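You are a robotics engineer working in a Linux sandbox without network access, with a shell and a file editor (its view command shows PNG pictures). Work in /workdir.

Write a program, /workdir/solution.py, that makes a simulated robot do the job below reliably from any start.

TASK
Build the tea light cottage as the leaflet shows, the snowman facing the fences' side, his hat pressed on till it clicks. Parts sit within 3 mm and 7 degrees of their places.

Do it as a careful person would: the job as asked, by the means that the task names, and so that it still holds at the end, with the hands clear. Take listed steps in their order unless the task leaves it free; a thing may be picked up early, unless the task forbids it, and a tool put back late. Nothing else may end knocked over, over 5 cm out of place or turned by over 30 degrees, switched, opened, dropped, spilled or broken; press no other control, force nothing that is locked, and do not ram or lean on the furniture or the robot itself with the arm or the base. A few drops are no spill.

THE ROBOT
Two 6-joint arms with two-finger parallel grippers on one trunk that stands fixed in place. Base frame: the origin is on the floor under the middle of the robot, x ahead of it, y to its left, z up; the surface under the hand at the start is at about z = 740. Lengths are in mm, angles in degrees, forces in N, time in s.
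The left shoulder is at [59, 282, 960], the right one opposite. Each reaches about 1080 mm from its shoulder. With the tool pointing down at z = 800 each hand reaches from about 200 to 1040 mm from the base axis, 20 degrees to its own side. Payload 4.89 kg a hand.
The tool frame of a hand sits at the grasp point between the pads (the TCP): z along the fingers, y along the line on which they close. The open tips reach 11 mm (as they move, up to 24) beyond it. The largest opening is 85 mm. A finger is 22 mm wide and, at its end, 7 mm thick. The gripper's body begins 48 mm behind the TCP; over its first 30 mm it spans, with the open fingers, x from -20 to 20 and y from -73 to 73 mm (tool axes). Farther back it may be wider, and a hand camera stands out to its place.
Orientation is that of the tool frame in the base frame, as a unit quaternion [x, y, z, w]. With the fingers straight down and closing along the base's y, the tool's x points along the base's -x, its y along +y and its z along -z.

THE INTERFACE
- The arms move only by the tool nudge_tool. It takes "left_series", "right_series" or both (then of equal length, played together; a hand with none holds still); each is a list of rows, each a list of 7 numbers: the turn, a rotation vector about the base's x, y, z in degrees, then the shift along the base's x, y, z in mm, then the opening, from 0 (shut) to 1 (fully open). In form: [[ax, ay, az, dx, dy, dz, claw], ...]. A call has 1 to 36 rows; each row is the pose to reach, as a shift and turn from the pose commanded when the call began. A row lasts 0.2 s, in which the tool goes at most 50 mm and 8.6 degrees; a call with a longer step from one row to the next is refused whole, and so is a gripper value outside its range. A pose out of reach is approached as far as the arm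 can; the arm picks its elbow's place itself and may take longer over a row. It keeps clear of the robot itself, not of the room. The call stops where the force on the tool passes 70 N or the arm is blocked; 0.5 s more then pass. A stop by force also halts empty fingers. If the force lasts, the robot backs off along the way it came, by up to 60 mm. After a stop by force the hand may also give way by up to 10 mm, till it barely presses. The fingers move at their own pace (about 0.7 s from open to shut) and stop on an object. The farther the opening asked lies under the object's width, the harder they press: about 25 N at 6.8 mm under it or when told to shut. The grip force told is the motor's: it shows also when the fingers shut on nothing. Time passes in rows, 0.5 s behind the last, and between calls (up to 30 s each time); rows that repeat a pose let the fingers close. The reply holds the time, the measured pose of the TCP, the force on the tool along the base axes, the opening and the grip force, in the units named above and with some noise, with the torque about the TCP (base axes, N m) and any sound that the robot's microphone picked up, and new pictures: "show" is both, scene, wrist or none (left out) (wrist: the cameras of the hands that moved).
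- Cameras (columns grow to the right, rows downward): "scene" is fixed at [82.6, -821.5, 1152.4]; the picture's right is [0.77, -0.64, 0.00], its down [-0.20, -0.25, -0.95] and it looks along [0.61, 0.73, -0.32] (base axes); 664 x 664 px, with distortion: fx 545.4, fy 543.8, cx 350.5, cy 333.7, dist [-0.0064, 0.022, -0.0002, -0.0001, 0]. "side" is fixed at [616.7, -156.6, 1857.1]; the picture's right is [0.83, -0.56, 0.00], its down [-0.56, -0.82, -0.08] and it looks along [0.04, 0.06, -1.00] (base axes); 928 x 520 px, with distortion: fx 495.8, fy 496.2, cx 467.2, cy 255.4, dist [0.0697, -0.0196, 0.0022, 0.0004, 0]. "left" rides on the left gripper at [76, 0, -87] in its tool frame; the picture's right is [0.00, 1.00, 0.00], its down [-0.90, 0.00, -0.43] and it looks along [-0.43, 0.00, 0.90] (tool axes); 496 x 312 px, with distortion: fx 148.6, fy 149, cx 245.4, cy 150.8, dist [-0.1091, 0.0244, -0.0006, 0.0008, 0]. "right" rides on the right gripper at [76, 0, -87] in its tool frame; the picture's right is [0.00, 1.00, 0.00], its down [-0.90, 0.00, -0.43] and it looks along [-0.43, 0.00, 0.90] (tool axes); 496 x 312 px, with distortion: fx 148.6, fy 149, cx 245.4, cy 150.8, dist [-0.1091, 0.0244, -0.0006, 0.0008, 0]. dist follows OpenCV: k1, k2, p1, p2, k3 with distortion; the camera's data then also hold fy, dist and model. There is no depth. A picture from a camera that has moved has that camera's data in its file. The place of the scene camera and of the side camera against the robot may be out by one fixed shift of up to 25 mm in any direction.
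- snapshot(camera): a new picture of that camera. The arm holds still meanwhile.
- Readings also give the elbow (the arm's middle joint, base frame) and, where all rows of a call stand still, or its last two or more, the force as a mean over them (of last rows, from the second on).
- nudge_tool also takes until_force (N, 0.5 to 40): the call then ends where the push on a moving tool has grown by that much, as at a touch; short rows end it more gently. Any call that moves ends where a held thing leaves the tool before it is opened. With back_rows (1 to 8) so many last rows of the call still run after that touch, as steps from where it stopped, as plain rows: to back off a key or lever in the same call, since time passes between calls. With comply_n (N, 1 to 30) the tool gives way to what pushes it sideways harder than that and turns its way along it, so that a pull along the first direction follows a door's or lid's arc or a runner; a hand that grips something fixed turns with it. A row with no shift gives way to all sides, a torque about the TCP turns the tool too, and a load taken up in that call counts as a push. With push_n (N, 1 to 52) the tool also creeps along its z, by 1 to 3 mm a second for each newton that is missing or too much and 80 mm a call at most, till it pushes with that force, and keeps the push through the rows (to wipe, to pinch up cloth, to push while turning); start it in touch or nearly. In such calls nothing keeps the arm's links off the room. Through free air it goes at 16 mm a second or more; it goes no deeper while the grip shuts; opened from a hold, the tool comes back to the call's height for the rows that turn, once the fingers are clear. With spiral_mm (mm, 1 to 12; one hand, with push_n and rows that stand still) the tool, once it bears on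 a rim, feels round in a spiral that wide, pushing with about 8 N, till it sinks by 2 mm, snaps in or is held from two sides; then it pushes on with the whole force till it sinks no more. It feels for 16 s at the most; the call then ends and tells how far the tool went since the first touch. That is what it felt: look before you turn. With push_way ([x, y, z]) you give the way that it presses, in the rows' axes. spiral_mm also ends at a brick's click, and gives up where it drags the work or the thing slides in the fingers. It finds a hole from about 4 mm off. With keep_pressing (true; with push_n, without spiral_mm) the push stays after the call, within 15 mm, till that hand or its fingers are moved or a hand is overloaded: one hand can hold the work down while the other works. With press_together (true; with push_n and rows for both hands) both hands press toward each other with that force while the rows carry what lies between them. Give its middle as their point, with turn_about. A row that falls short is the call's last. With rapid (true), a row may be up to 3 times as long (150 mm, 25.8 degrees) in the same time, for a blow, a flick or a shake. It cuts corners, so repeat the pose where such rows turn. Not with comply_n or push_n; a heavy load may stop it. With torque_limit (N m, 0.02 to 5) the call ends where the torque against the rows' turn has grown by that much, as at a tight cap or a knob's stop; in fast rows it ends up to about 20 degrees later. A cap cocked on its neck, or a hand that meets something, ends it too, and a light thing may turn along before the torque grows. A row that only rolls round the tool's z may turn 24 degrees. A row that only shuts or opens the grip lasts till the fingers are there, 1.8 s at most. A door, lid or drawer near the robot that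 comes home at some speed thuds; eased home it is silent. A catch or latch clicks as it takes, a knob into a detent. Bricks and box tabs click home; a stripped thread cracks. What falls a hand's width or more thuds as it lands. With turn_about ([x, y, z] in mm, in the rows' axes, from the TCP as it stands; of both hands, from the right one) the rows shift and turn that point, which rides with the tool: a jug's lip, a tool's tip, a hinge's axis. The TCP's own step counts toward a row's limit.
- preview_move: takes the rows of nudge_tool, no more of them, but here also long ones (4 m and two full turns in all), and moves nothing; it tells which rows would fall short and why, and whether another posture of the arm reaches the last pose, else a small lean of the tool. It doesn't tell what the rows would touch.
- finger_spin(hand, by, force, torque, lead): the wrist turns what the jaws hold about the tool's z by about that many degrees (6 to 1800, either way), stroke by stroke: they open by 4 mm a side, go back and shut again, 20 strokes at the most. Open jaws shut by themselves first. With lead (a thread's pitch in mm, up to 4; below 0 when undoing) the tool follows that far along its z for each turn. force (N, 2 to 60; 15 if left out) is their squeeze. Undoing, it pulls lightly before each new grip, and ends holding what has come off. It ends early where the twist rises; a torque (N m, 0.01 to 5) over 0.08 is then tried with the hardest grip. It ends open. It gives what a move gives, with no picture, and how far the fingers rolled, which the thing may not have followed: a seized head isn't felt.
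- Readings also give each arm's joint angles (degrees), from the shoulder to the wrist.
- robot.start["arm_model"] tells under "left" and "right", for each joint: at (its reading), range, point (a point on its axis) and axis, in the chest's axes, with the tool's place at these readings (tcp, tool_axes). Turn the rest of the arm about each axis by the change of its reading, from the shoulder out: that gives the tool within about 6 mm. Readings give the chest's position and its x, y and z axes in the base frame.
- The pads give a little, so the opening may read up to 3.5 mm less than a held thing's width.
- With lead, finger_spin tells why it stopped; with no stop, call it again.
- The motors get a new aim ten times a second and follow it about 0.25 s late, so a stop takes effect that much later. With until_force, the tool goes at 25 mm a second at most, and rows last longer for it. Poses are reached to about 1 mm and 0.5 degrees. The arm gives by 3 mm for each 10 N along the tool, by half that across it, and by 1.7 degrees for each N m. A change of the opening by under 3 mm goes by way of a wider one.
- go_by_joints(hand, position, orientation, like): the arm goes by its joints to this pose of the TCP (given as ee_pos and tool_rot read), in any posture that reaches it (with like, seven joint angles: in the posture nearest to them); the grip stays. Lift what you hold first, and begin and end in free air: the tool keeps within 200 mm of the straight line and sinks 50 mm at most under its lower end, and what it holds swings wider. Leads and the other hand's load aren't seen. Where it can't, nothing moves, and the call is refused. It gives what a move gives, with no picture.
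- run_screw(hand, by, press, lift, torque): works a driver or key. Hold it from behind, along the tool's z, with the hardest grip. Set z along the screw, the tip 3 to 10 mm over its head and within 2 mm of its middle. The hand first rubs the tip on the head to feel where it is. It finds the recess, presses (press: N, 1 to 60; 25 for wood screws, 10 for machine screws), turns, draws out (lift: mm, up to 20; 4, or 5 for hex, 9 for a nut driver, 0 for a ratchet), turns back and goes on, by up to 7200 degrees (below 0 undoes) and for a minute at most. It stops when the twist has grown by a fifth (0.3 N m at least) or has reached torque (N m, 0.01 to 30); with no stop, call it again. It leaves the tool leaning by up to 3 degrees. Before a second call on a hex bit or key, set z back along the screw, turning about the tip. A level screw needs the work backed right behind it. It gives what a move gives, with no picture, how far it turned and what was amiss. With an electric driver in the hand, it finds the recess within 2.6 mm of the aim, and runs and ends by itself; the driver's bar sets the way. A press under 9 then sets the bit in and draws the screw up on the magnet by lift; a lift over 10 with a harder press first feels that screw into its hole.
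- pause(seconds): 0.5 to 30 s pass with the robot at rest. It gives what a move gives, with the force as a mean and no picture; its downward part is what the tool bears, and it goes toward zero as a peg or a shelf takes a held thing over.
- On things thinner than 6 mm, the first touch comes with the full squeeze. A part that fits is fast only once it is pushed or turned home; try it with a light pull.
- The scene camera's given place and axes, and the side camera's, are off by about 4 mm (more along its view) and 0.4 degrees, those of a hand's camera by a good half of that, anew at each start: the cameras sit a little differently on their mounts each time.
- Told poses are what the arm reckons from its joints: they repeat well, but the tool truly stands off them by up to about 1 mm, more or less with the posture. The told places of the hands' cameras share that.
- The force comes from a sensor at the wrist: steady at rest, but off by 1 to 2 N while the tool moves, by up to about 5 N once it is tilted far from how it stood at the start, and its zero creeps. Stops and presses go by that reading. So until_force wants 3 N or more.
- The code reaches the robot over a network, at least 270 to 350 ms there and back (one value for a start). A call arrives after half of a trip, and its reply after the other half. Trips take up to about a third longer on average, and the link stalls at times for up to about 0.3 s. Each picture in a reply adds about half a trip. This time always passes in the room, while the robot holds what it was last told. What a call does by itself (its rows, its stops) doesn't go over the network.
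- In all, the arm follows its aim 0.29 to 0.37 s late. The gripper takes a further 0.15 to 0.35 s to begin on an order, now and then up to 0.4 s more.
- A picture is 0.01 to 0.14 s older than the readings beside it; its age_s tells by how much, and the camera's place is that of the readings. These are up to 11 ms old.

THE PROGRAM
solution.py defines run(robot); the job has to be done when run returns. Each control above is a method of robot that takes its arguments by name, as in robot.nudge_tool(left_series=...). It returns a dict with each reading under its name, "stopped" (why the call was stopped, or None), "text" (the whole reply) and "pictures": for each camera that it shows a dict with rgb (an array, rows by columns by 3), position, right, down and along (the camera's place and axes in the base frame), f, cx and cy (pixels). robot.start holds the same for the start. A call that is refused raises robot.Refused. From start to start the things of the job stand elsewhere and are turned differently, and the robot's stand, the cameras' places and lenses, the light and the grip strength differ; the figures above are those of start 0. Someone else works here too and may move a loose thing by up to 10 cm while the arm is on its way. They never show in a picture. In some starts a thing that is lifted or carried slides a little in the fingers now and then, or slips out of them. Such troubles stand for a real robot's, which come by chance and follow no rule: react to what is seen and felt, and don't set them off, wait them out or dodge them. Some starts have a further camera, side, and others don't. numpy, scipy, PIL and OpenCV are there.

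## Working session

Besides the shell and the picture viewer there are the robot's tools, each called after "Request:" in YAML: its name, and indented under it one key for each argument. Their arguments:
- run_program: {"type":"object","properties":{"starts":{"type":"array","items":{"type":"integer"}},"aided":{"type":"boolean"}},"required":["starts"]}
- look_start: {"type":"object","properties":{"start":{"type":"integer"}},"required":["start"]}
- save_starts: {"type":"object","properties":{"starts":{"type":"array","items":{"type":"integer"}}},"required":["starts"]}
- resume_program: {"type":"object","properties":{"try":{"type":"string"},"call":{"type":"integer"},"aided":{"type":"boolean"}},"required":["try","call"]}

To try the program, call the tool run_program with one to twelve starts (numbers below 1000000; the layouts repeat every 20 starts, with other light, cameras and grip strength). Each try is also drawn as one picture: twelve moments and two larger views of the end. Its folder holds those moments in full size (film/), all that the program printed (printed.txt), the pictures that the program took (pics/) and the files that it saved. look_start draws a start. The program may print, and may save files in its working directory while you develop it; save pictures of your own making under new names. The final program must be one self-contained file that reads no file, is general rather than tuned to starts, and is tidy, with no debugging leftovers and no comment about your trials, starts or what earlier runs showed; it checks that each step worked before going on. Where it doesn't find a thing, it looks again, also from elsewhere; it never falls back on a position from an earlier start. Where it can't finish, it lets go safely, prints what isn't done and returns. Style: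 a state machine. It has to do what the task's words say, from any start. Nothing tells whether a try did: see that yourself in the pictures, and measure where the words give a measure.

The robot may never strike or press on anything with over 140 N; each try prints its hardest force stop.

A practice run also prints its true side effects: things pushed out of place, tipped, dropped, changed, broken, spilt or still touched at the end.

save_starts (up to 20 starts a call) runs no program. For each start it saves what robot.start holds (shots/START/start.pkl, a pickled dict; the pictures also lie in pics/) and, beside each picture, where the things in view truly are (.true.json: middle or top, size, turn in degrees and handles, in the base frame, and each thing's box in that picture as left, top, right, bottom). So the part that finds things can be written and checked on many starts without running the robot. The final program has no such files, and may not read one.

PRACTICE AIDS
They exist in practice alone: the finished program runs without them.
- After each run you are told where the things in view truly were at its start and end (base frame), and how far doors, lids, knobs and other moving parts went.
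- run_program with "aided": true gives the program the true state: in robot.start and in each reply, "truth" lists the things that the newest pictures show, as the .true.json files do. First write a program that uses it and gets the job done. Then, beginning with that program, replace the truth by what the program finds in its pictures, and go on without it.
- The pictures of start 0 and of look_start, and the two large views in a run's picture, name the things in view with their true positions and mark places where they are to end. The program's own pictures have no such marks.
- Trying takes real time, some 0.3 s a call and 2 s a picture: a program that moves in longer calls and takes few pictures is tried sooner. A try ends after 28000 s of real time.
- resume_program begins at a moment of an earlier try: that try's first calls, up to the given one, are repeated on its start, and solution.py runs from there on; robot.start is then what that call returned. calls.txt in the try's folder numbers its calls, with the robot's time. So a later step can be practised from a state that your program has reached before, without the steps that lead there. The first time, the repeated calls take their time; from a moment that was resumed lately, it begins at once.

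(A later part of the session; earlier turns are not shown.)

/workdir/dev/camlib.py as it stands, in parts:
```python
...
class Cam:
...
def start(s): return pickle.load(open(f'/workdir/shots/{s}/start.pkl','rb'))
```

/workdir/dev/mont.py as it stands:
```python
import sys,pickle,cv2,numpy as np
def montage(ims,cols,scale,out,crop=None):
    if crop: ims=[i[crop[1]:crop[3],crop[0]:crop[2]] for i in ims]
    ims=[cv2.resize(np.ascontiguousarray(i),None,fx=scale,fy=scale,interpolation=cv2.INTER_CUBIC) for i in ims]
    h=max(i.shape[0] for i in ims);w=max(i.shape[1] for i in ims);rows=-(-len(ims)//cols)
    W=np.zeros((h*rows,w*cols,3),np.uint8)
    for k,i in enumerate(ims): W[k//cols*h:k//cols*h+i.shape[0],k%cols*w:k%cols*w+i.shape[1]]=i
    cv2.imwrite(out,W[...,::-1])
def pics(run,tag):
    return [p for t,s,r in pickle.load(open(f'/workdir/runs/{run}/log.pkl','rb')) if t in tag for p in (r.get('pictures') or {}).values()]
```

View /workdir/pics/leaflet.png

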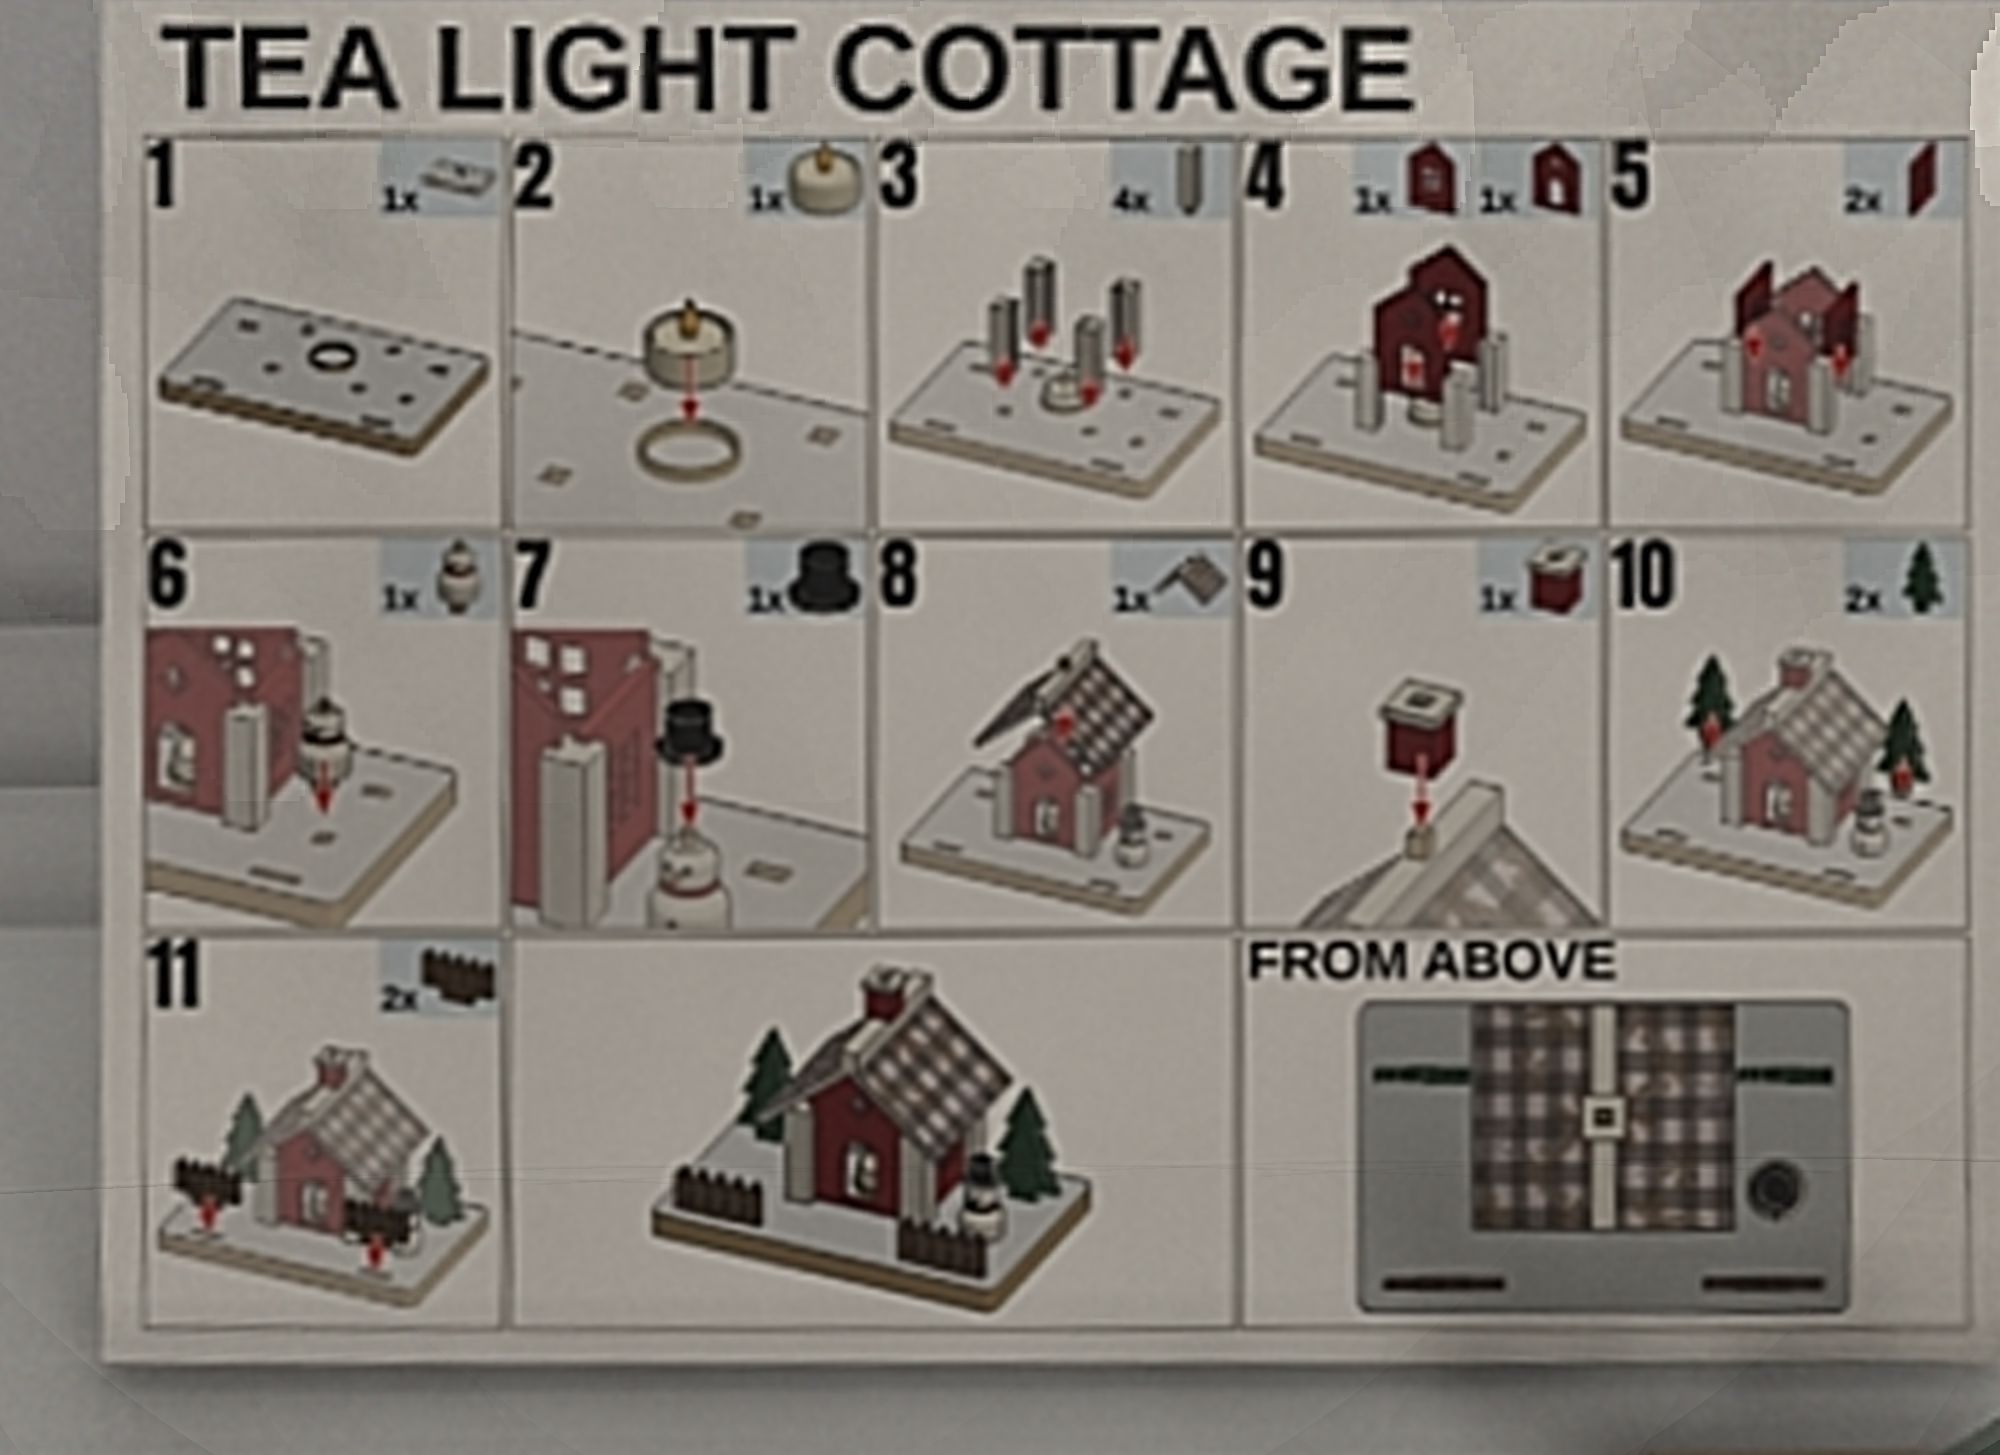

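View /workdir/start0/pics/000_scene.png

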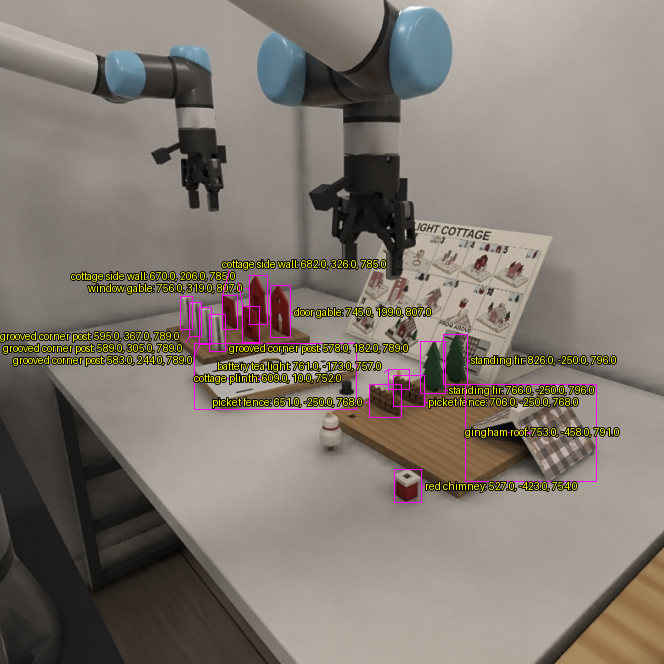

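```bash
cd /workdir/dev; python3 -c "
from mont import *
for s in (0,1):
    P=pics(f'007_start{s}',['survey','calib'])
    print(len(P))
    montage([p['rgb'] for p in P],4,1.0,f'../pics/{\"ab\"[s]}.png')
"; cat ../shots/0/pics/000_scene.true.json | head -50
```

```text
16
16
{"time_s": 0.0, "things": [{"name": "cottage plinth", "centre": [609.0, 10.0, 752.0], "size": [268.0, 170.0, 25.0], "yaw": -9.0, "tilt": 0, "foot_top_z": [740.0, 765.0], "box": [194, 343, 356, 409]}, {"name": "battery tea light", "centre": [761.0, -173.0, 757.0], "size": [38.0, 38.0, 34.0], "yaw": -177.0, "tilt": 0, "foot_top_z": [740.0, 774.0], "box": [388, 369, 409, 389]}, {"name": "grooved corner post", "centre": [595.0, 367.0, 789.0], "size": [20.0, 20.0, 86.0], "yaw": -95.0, "tilt": 0, "foot_top_z": [746.0, 832.0], "box": [180, 296, 192, 329]}, {"name": "grooved corner post", "centre": [589.0, 305.0, 789.0], "size": [20.0, 20.0, 86.0], "yaw": -95.0, "tilt": 0, "foot_top_z": [746.0, 832.0], "box": [189, 302, 201, 336]}, {"name": "grooved corner post", "centre": [583.0, 244.0, 789.0], "size": [20.0, 20.0, 86.0], "yaw": -95.0, "tilt": 0, "foot_top_z": [746.0, 832.0], "box": [199, 307, 211, 344]}, {"name": "grooved corner post", "centre": [578.0, 182.0, 789.0], "size": [20.0, 20.0, 86.0], "yaw": -95.0, "tilt": 0, "foot_top_z": [746.0, 832.0], "box": [209, 314, 225, 351]}, {"name": "door gable", "centre": [745.0, 199.0, 807.0], "size": [78.0, 6.0, 122.0], "yaw": -95.0, "tilt": 0, "foot_top_z": [746.0, 868.0], "box": [270, 285, 290, 337]}, {"name": "window gable", "centre": [756.0, 319.0, 807.0], "size": [78.0, 6.0, 122.0], "yaw": -95.0, "tilt": 0, "foot_top_z": [746.0, 868.0], "box": [249, 275, 267, 324]}, {"name": "cottage side wall", "centre": [670.0, 206.0, 785.0], "size": [68.0, 6.0, 78.0], "yaw":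 -95.0, "tilt": 0, "foot_top_z": [746.0, 824.0], "box": [242, 306, 259, 342]}, {"name": "standing fir", "centre": [826.0, -250.0, 796.0], "size": [52.0, 8.0, 101.0], "yaw": -90.0, "tilt": 0, "foot_top_z": [746.0, 847.0], "box": [443, 334, 467, 384]}, {"name": "picket fence", "centre": [706.0, -250.0, 768.0], "size": [66.0, 6.0, 45.0], "yaw": -90.0, "tilt": 0, "foot_top_z": [746.0, 791.0], "box": [393, 375, 424, 406]}, {"name": "cottage side wall", "centre": [682.0, 326.0, 785.0], "size": [68.0, 6.0, 78.0], "yaw": -95.0, "tilt": 0, "foot_top_z": [746.0, 824.0], "box": [222, 295, 237, 329]}, {"name": "standing fir", "centre": [766.0, -250.0, 796.0], "size": [52.0, 8.0, 101.0], "yaw": -90.0, "tilt": 0, "foot_top_z": [746.0, 847.0], "box": [420, 341, 445, 393]}, {"name": "picket fence", "centre": [651.0, -250.0, 768.0], "size": [66.0, 6.0, 45.0], "yaw": -90.0, "tilt": 0, "foot_top_z": [746.0, 791.0], "box": [369, 384, 401, 417]}, {"name": "gingham roof", "centre": [753.0, -458.0, 791.0], "size": [144.0, 124.0, 87.0], "yaw": -89.0, "tilt": 7, "foot_top_z": [740.0, 843.0], "box": [465, 384, 596, 481]}, {"name": "red chimney", "centre": [527.0, -423.0, 754.0], "size": [24.0, 24.0, 29.0], "yaw": 86.0, "tilt": 0, "foot_top_z": [740.0, 769.0], "box": [394, 469, 421, 502]}]}
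```

View /workdir/pics/a.png

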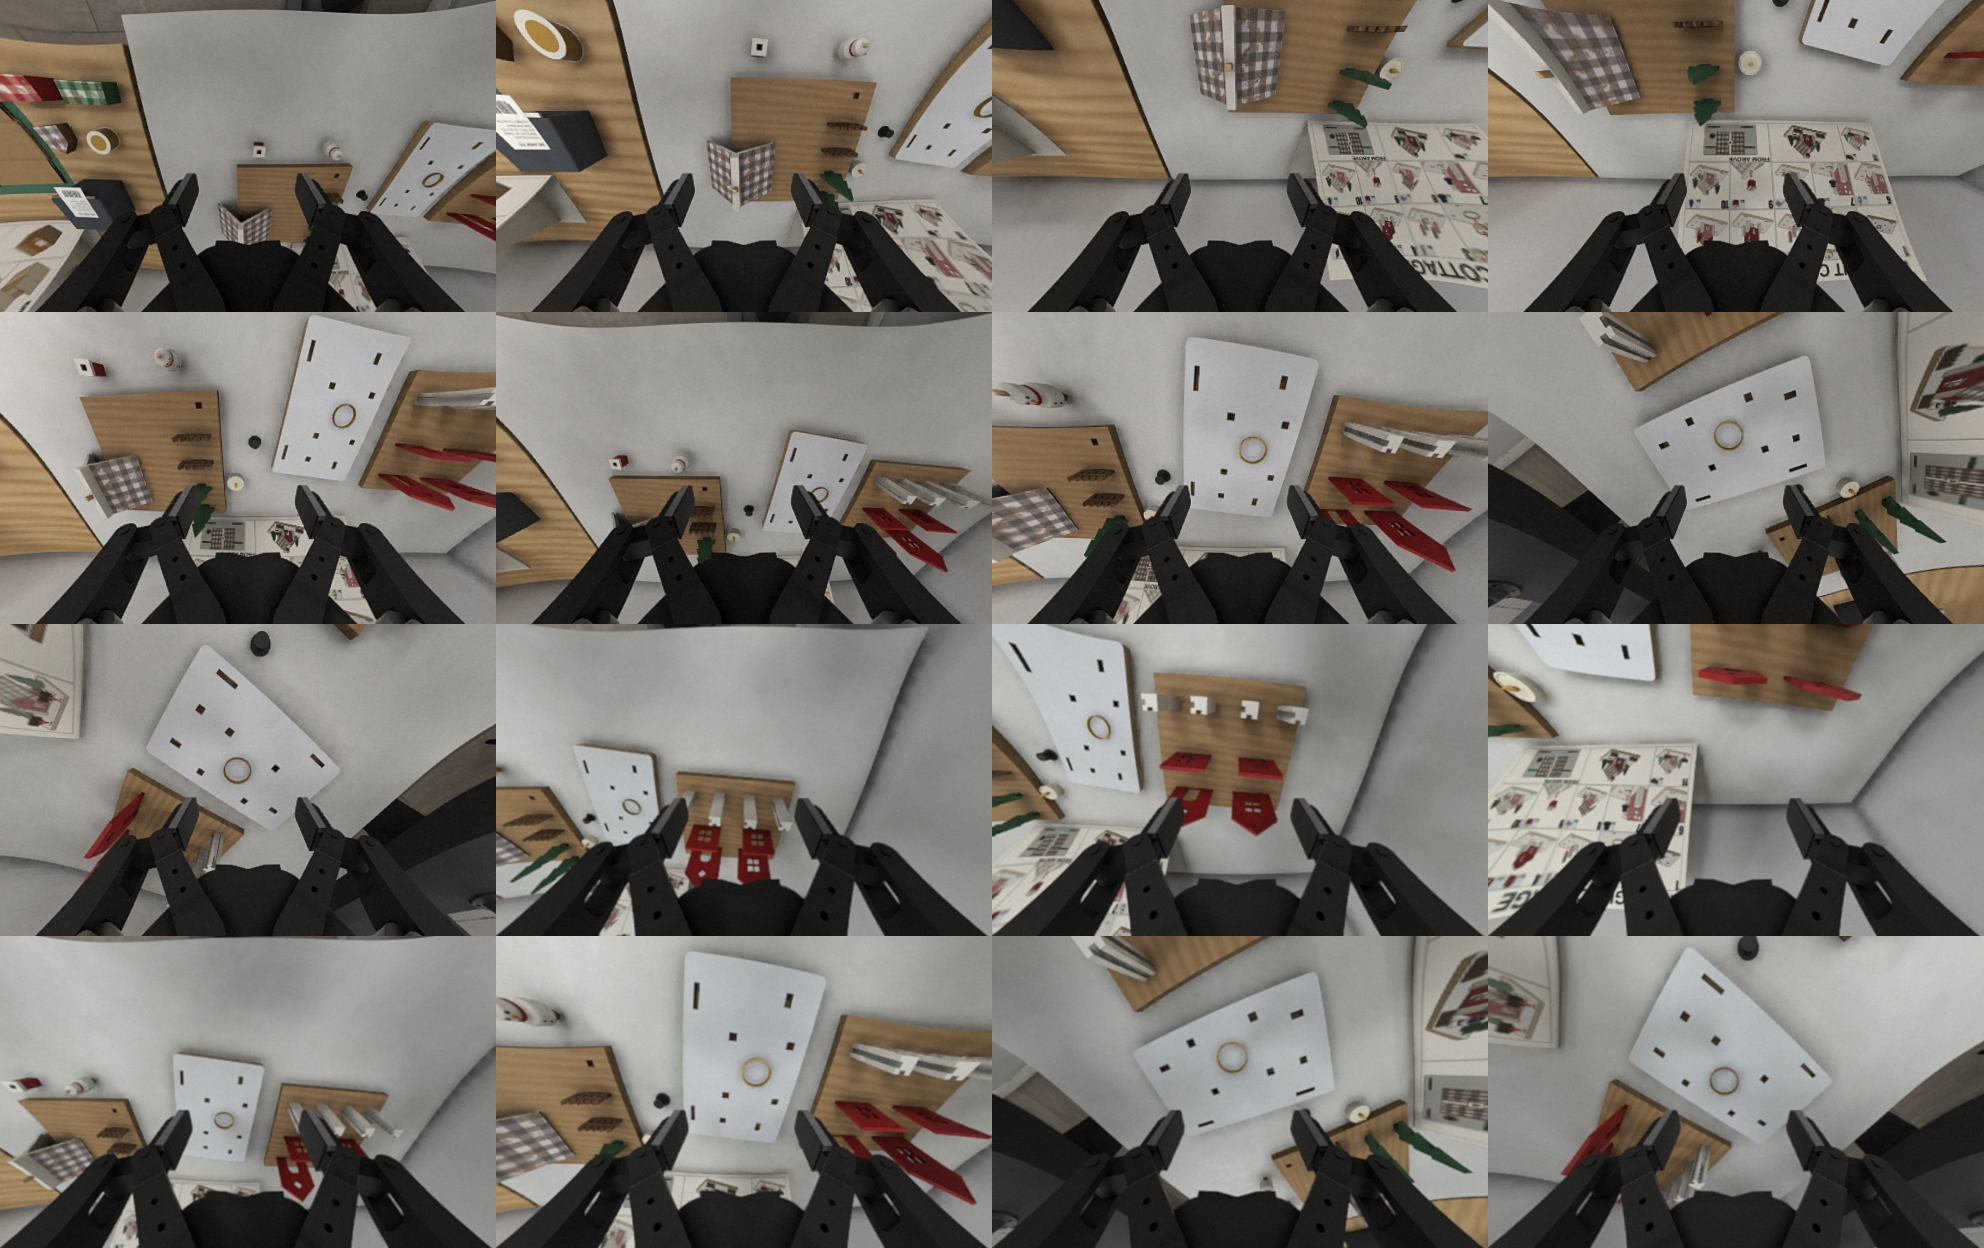

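```bash
cd /workdir/dev; python3 -c "
from mont import *
ims=[]
for s in (1,2,3,4,5,6,8,9,14,17,19):
    P=pics(f'007_start{s}',['survey'])
    ims+=[P[1]['rgb'],P[4]['rgb']]
montage(ims[:12],3,1.3,'../pics/a.png',crop=(0,0,496,260))
montage(ims[12:],3,1.3,'../pics/b.png',crop=(0,0,496,260))
"
```

```text
(no output)
```

View /workdir/pics/a.png

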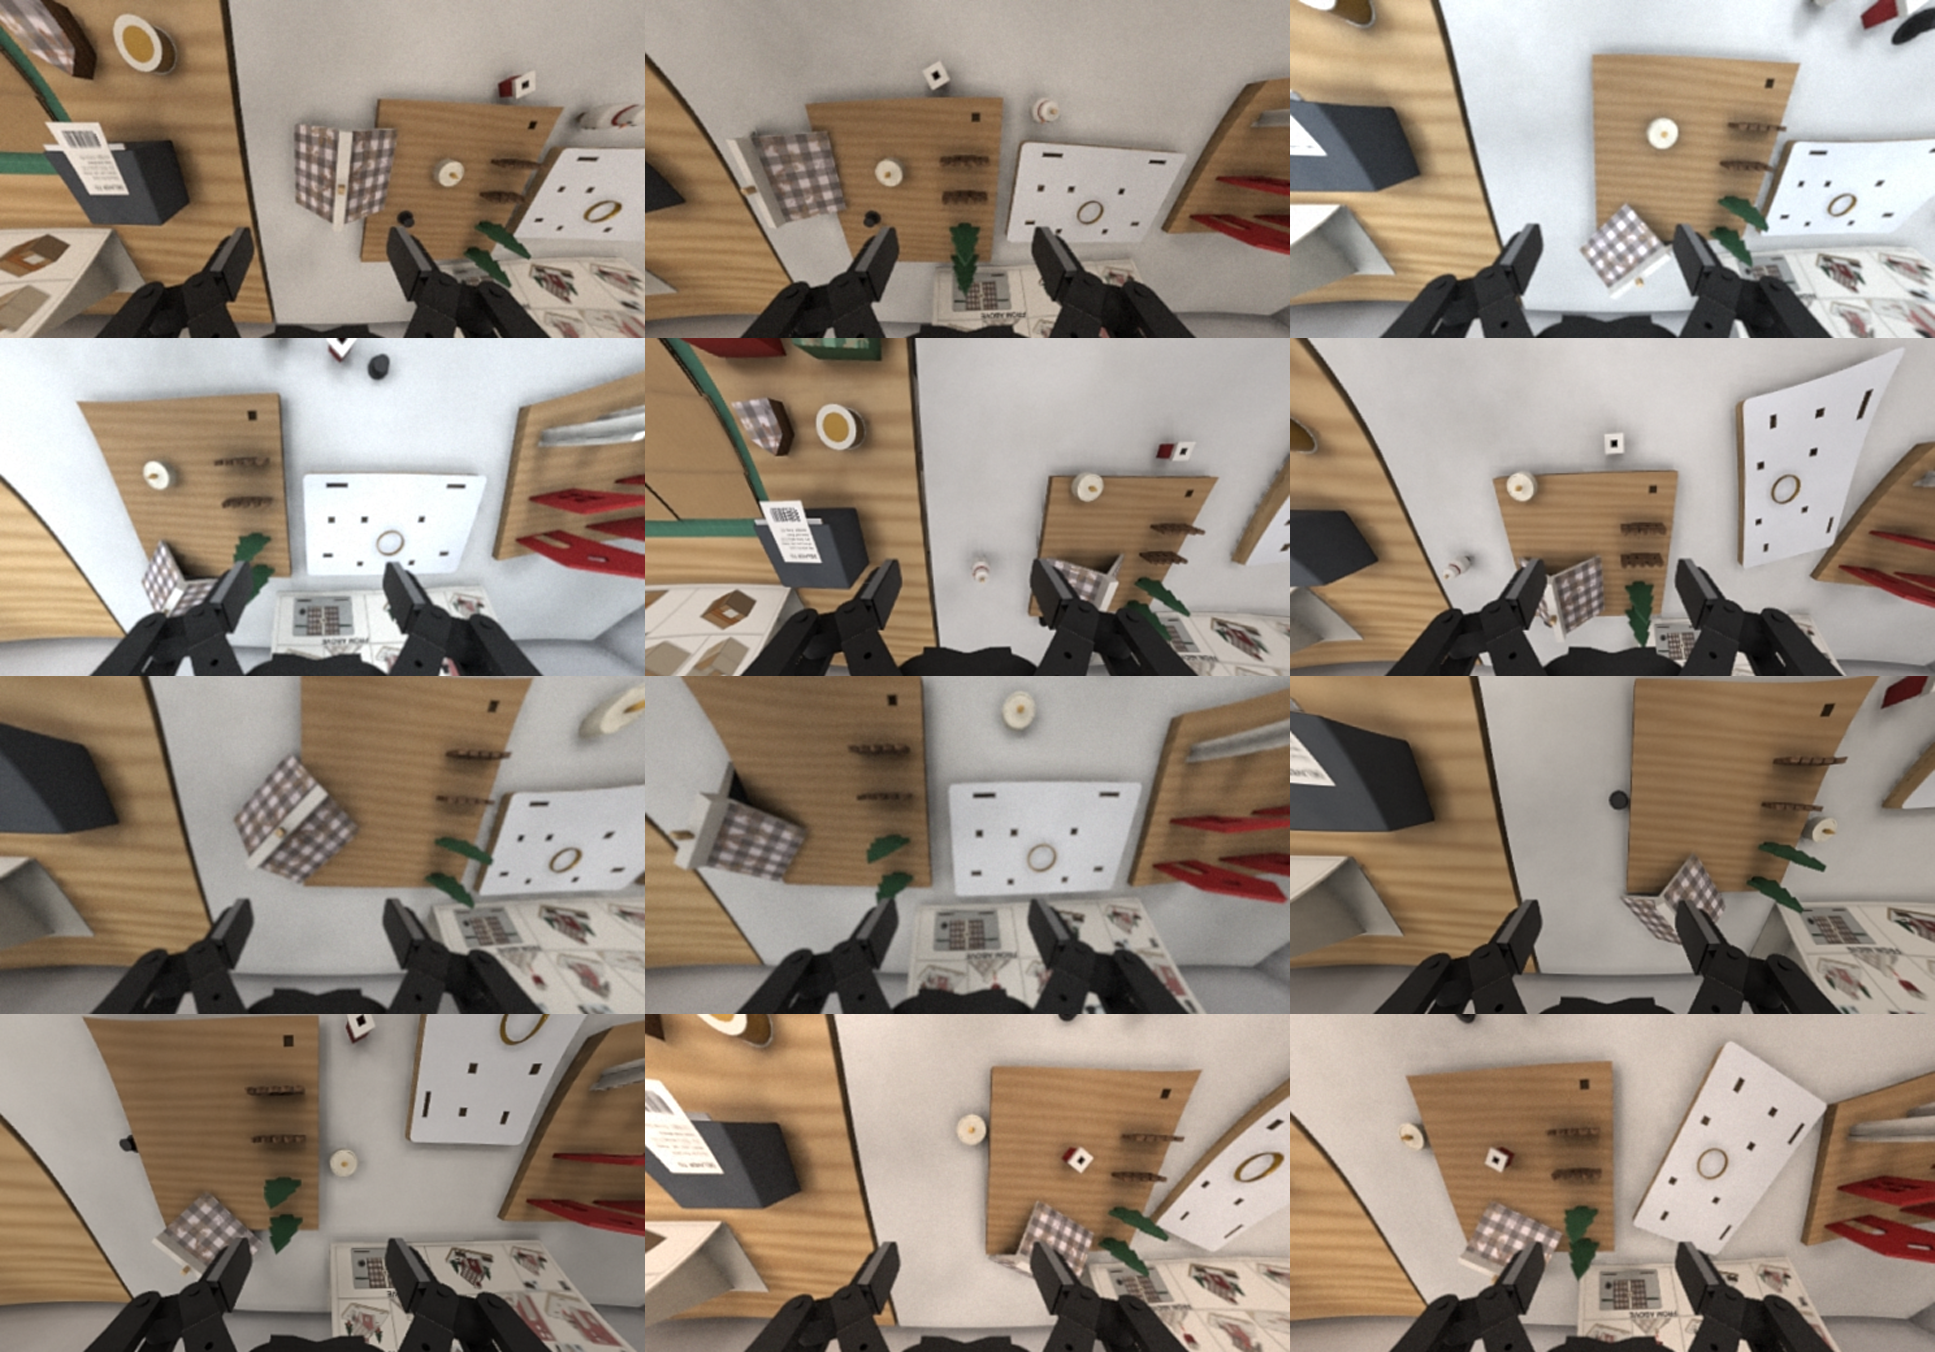

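View /workdir/pics/b.png

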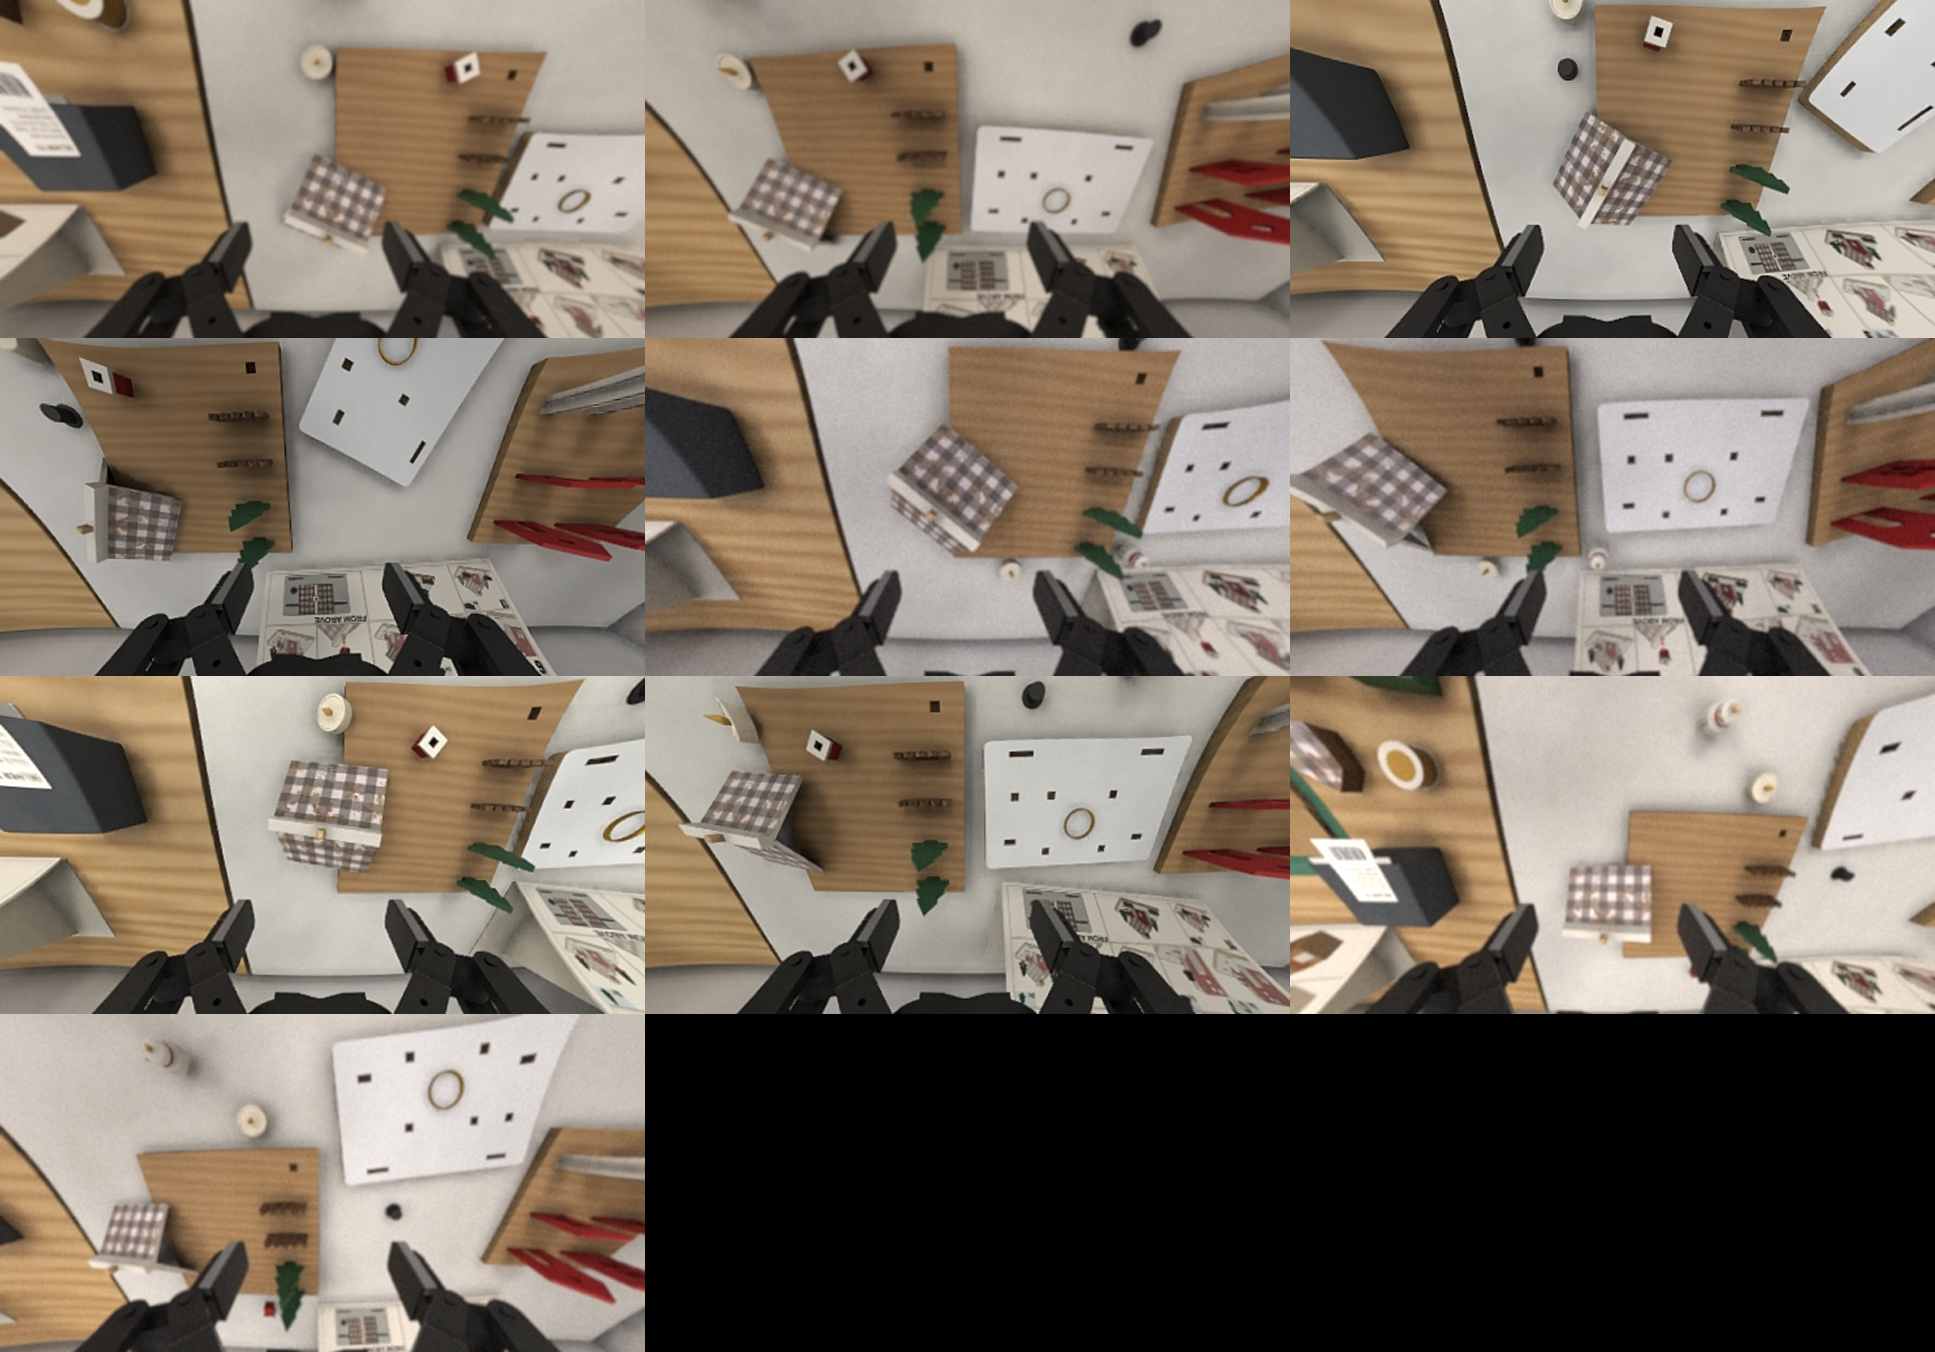

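```bash
cd /workdir/dev; python3 -c "
from camlib import *
s=start(0)
import pprint
m=s['arm_model']
for k in m: 
    print(k); 
    v=m[k]
    if isinstance(v,dict):
        for kk,vv in v.items():
            if isinstance(vv,list) and isinstance(vv[0],dict):
                for j in vv: print('  ',j)
            else: print('  ',kk,vv)
    else: print(v)
print([k for k in s]); print({k:(v if k!='rgb' else 0) for k,v in s['pictures']['left'].items()})
from mont import *
import pickle
for r in ('004_start0','006_start7'):
    L=pickle.load(open(f'../runs/{r}/log.pkl','rb'))
    print([(i,t,list(x['pictures'])) for i,(t,s,x) in enumerate(L) if x.get('pictures')])
"
```

```text
left
   at [0.45, 10.63, 0.0, 92.18, 102.81, 89.98, 0.46]
   range [[-170.0, 170.0], [-95.0, 112.0], [0.0, 0.0], [2.0, 164.0], [-66.0, 273.0], [-170.0, 170.0], [-175.0, 175.0]]
   point [[60.0, 420.0, 0.0], [58.9, 282.0, 0.0], [58.9, 282.0, 0.0], [138.3, 412.4, 417.7], [520.6, 409.4, 330.8], [519.6, 282.4, 330.8], [619.6, 281.5, 230.8]]
   axis [[0.0, 0.0, -1.0], [0.0079, 1.0, 0.0], [0.0, 0.0, 0.0], [0.0079, 1.0, 0.0], [-0.0079, -1.0, 0.0], [1.0, -0.0079, 0.0001], [0.0, 0.0004, 1.0]]
   slides [False, False, False, False, False, False, False]
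   tcp [619.6, 281.5, 88.8]
   tool_axes [[-1.0, -0.0001, 0.0], [-0.0001, 1.0, -0.0004], [0.0, -0.0004, -1.0]]
right
   at [2.37, 11.61, 0.0, 98.42, 110.06, 90.01, 2.36]
   range [[-170.0, 170.0], [-95.0, 112.0], [0.0, 0.0], [2.0, 164.0], [-66.0, 273.0], [-170.0, 170.0], [-175.0, 175.0]]
   point [[60.0, -420.0, 0.0], [54.3, -282.1, 0.0], [54.3, -282.1, 0.0], [145.2, -409.5, 416.3], [513.2, -394.3, 282.0], [507.9, -267.4, 282.0], [607.9, -263.3, 182.1]]
   axis [[0.0, 0.0, 1.0], [-0.0413, 0.9991, 0.0], [0.0, 0.0, 0.0], [-0.0413, 0.9991, 0.0], [0.0413, -0.9991, 0.0], [-0.9991, -0.0413, -0.0005], [0.0005, -0.0001, -1.0]]
   slides [False, False, False, False, False, False, False]
   tcp [608.0, -263.3, 40.1]
   tool_axes [[-1.0, -0.0002, -0.0005], [-0.0002, 1.0, -0.0001], [0.0005, -0.0001, -1.0]]
['stopped', 'text', 'time', 'left_ee_pos', 'left_tool_rot', 'left_contact_force', 'left_torque', 'left_width', 'left_gripper_force', 'left_joint angles', 'left_elbow', 'right_ee_pos', 'right_tool_rot', 'right_contact_force', 'right_torque', 'right_width', 'right_gripper_force', 'right_joint angles', 'right_elbow', 'chest position', 'chest axes', 'pictures', 'arm_model']
{'position': array([ 544.4,  280.7, 1136.4]), 'right': array([ 4.e-04,  1.e+00, -6.e-04]), 'down': array([ 9.034e-01, -1.000e-04,  4.288e-01]), 'along': array([ 4.288e-01, -7.000e-04, -9.034e-01]), 'f': 148.6, 'cx': 245.4, 'cy': 150.8, 'fy': 149.0, 'dist': array([-0.1091,  0.0244, -0.0006,  0.0008,  0.    ]), 'model': 'radial', 'age_s': 0.021, 'rgb': 0}
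[(2, 'plinth', ['right']), (4, 'plinth', ['right']), (6, 'plinth', ['right']), (8, 'plinth', ['right']), (11, 'chim', ['right']), (13, 'chim', ['right']), (15, 'chim', ['right']), (17, 'chim', ['right']), (20, 'snow', ['right']), (22, 'snow', ['right']), (24, 'snow', ['right']), (26, 'snow', ['right']), (29, 'roof', ['right']), (31, 'roof', ['right']), (33, 'roof', ['right']), (35, 'roof', ['right']), (38, 'posts', ['left']), (40, 'posts', ['left']), (42, 'posts', ['left']), (44, 'posts', ['left']), (47, 'walls', ['left']), (49, 'walls', ['left']), (51, 'walls', ['left']), (53, 'walls', ['left'])]
[(5, 'fence_hand', ['right']), (8, 'fence', ['scene']), (10, 'fence', ['scene']), (21, 'fir_hand', ['right']), (24, 'fir', ['scene']), (26, 'fir', ['scene']), (37, 'chimney_hand', ['right']), (40, 'chimney', ['scene']), (42, 'chimney', ['scene']), (50, 'look', ['right']), (55, 'snow_hand', ['right']), (58, 'snow', ['scene']), (60, 'snow', ['scene']), (68, 'look', ['right']), (73, 'hat_hand', ['right']), (76, 'hat', ['scene']), (78, 'hat', ['scene']), (89, 'roof_hand', ['right']), (92, 'roof', ['scene']), (94, 'roof', ['scene'])]
```

```bash
cd /workdir/dev; python3 -c "
from mont import *
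from camlib import *
ims=[]
for p in pics('006_start7',['snow','hat','roof','fence','chimney']):
    if p['rgb'].shape[1]!=496:
        c=Cam(p); h,w=p['rgb'].shape[:2]; ims.append(p['rgb'][int(p['cy'])-60:int(p['cy'])+300,int(p['cx'])-160:int(p['cx'])+160])
print(len(ims))
montage(ims,6,1.0,'../pics/a.png')
"
```

```text
10
```

View /workdir/pics/a.png

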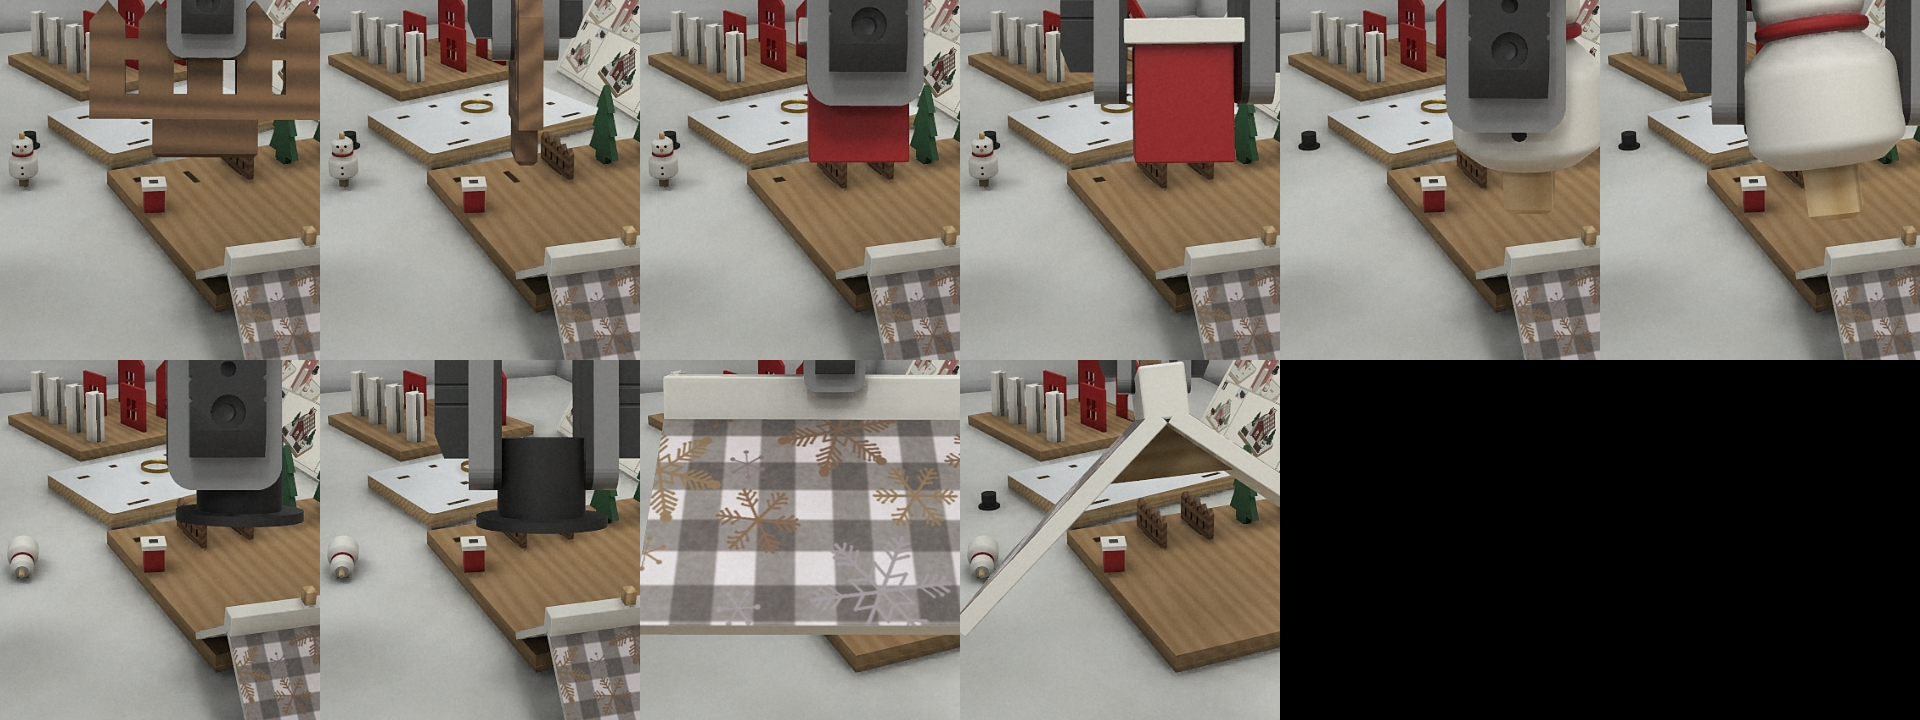

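```bash
cd /workdir/dev; python3 -c "
from mont import *
from camlib import *
P=[p for p in pics('006_start7',['roof'])]
print(P[1]['rgb'].shape)
a=P[1]['rgb']
b=pics('006_start7',['roof_hand'])[0]['rgb']
q=pics('006_start7',['fence'])[0]; c=Cam(q)
x,y=int(q['cx'])-160,int(q['cy'])-60
s=q['rgb'][y+120:y+200,x-10:x+70]
a2=np.clip((a/255.)**0.7*255,0,255).astype('uint8')
montage([a2,cv2.resize(s,None,fx=9,fy=9,interpolation=cv2.INTER_CUBIC)],2,1.1,'../pics/a.png')
ims=[p['rgb'][60:220,165:325] for p in pics('004_start0',['snow'])]+[p['rgb'][60:220,165:325] for p in pics('006_start7',['snow_hand','look'])]
montage(ims,4,3,'../pics/b.png')
"
```

```text
(664, 664, 3)
```

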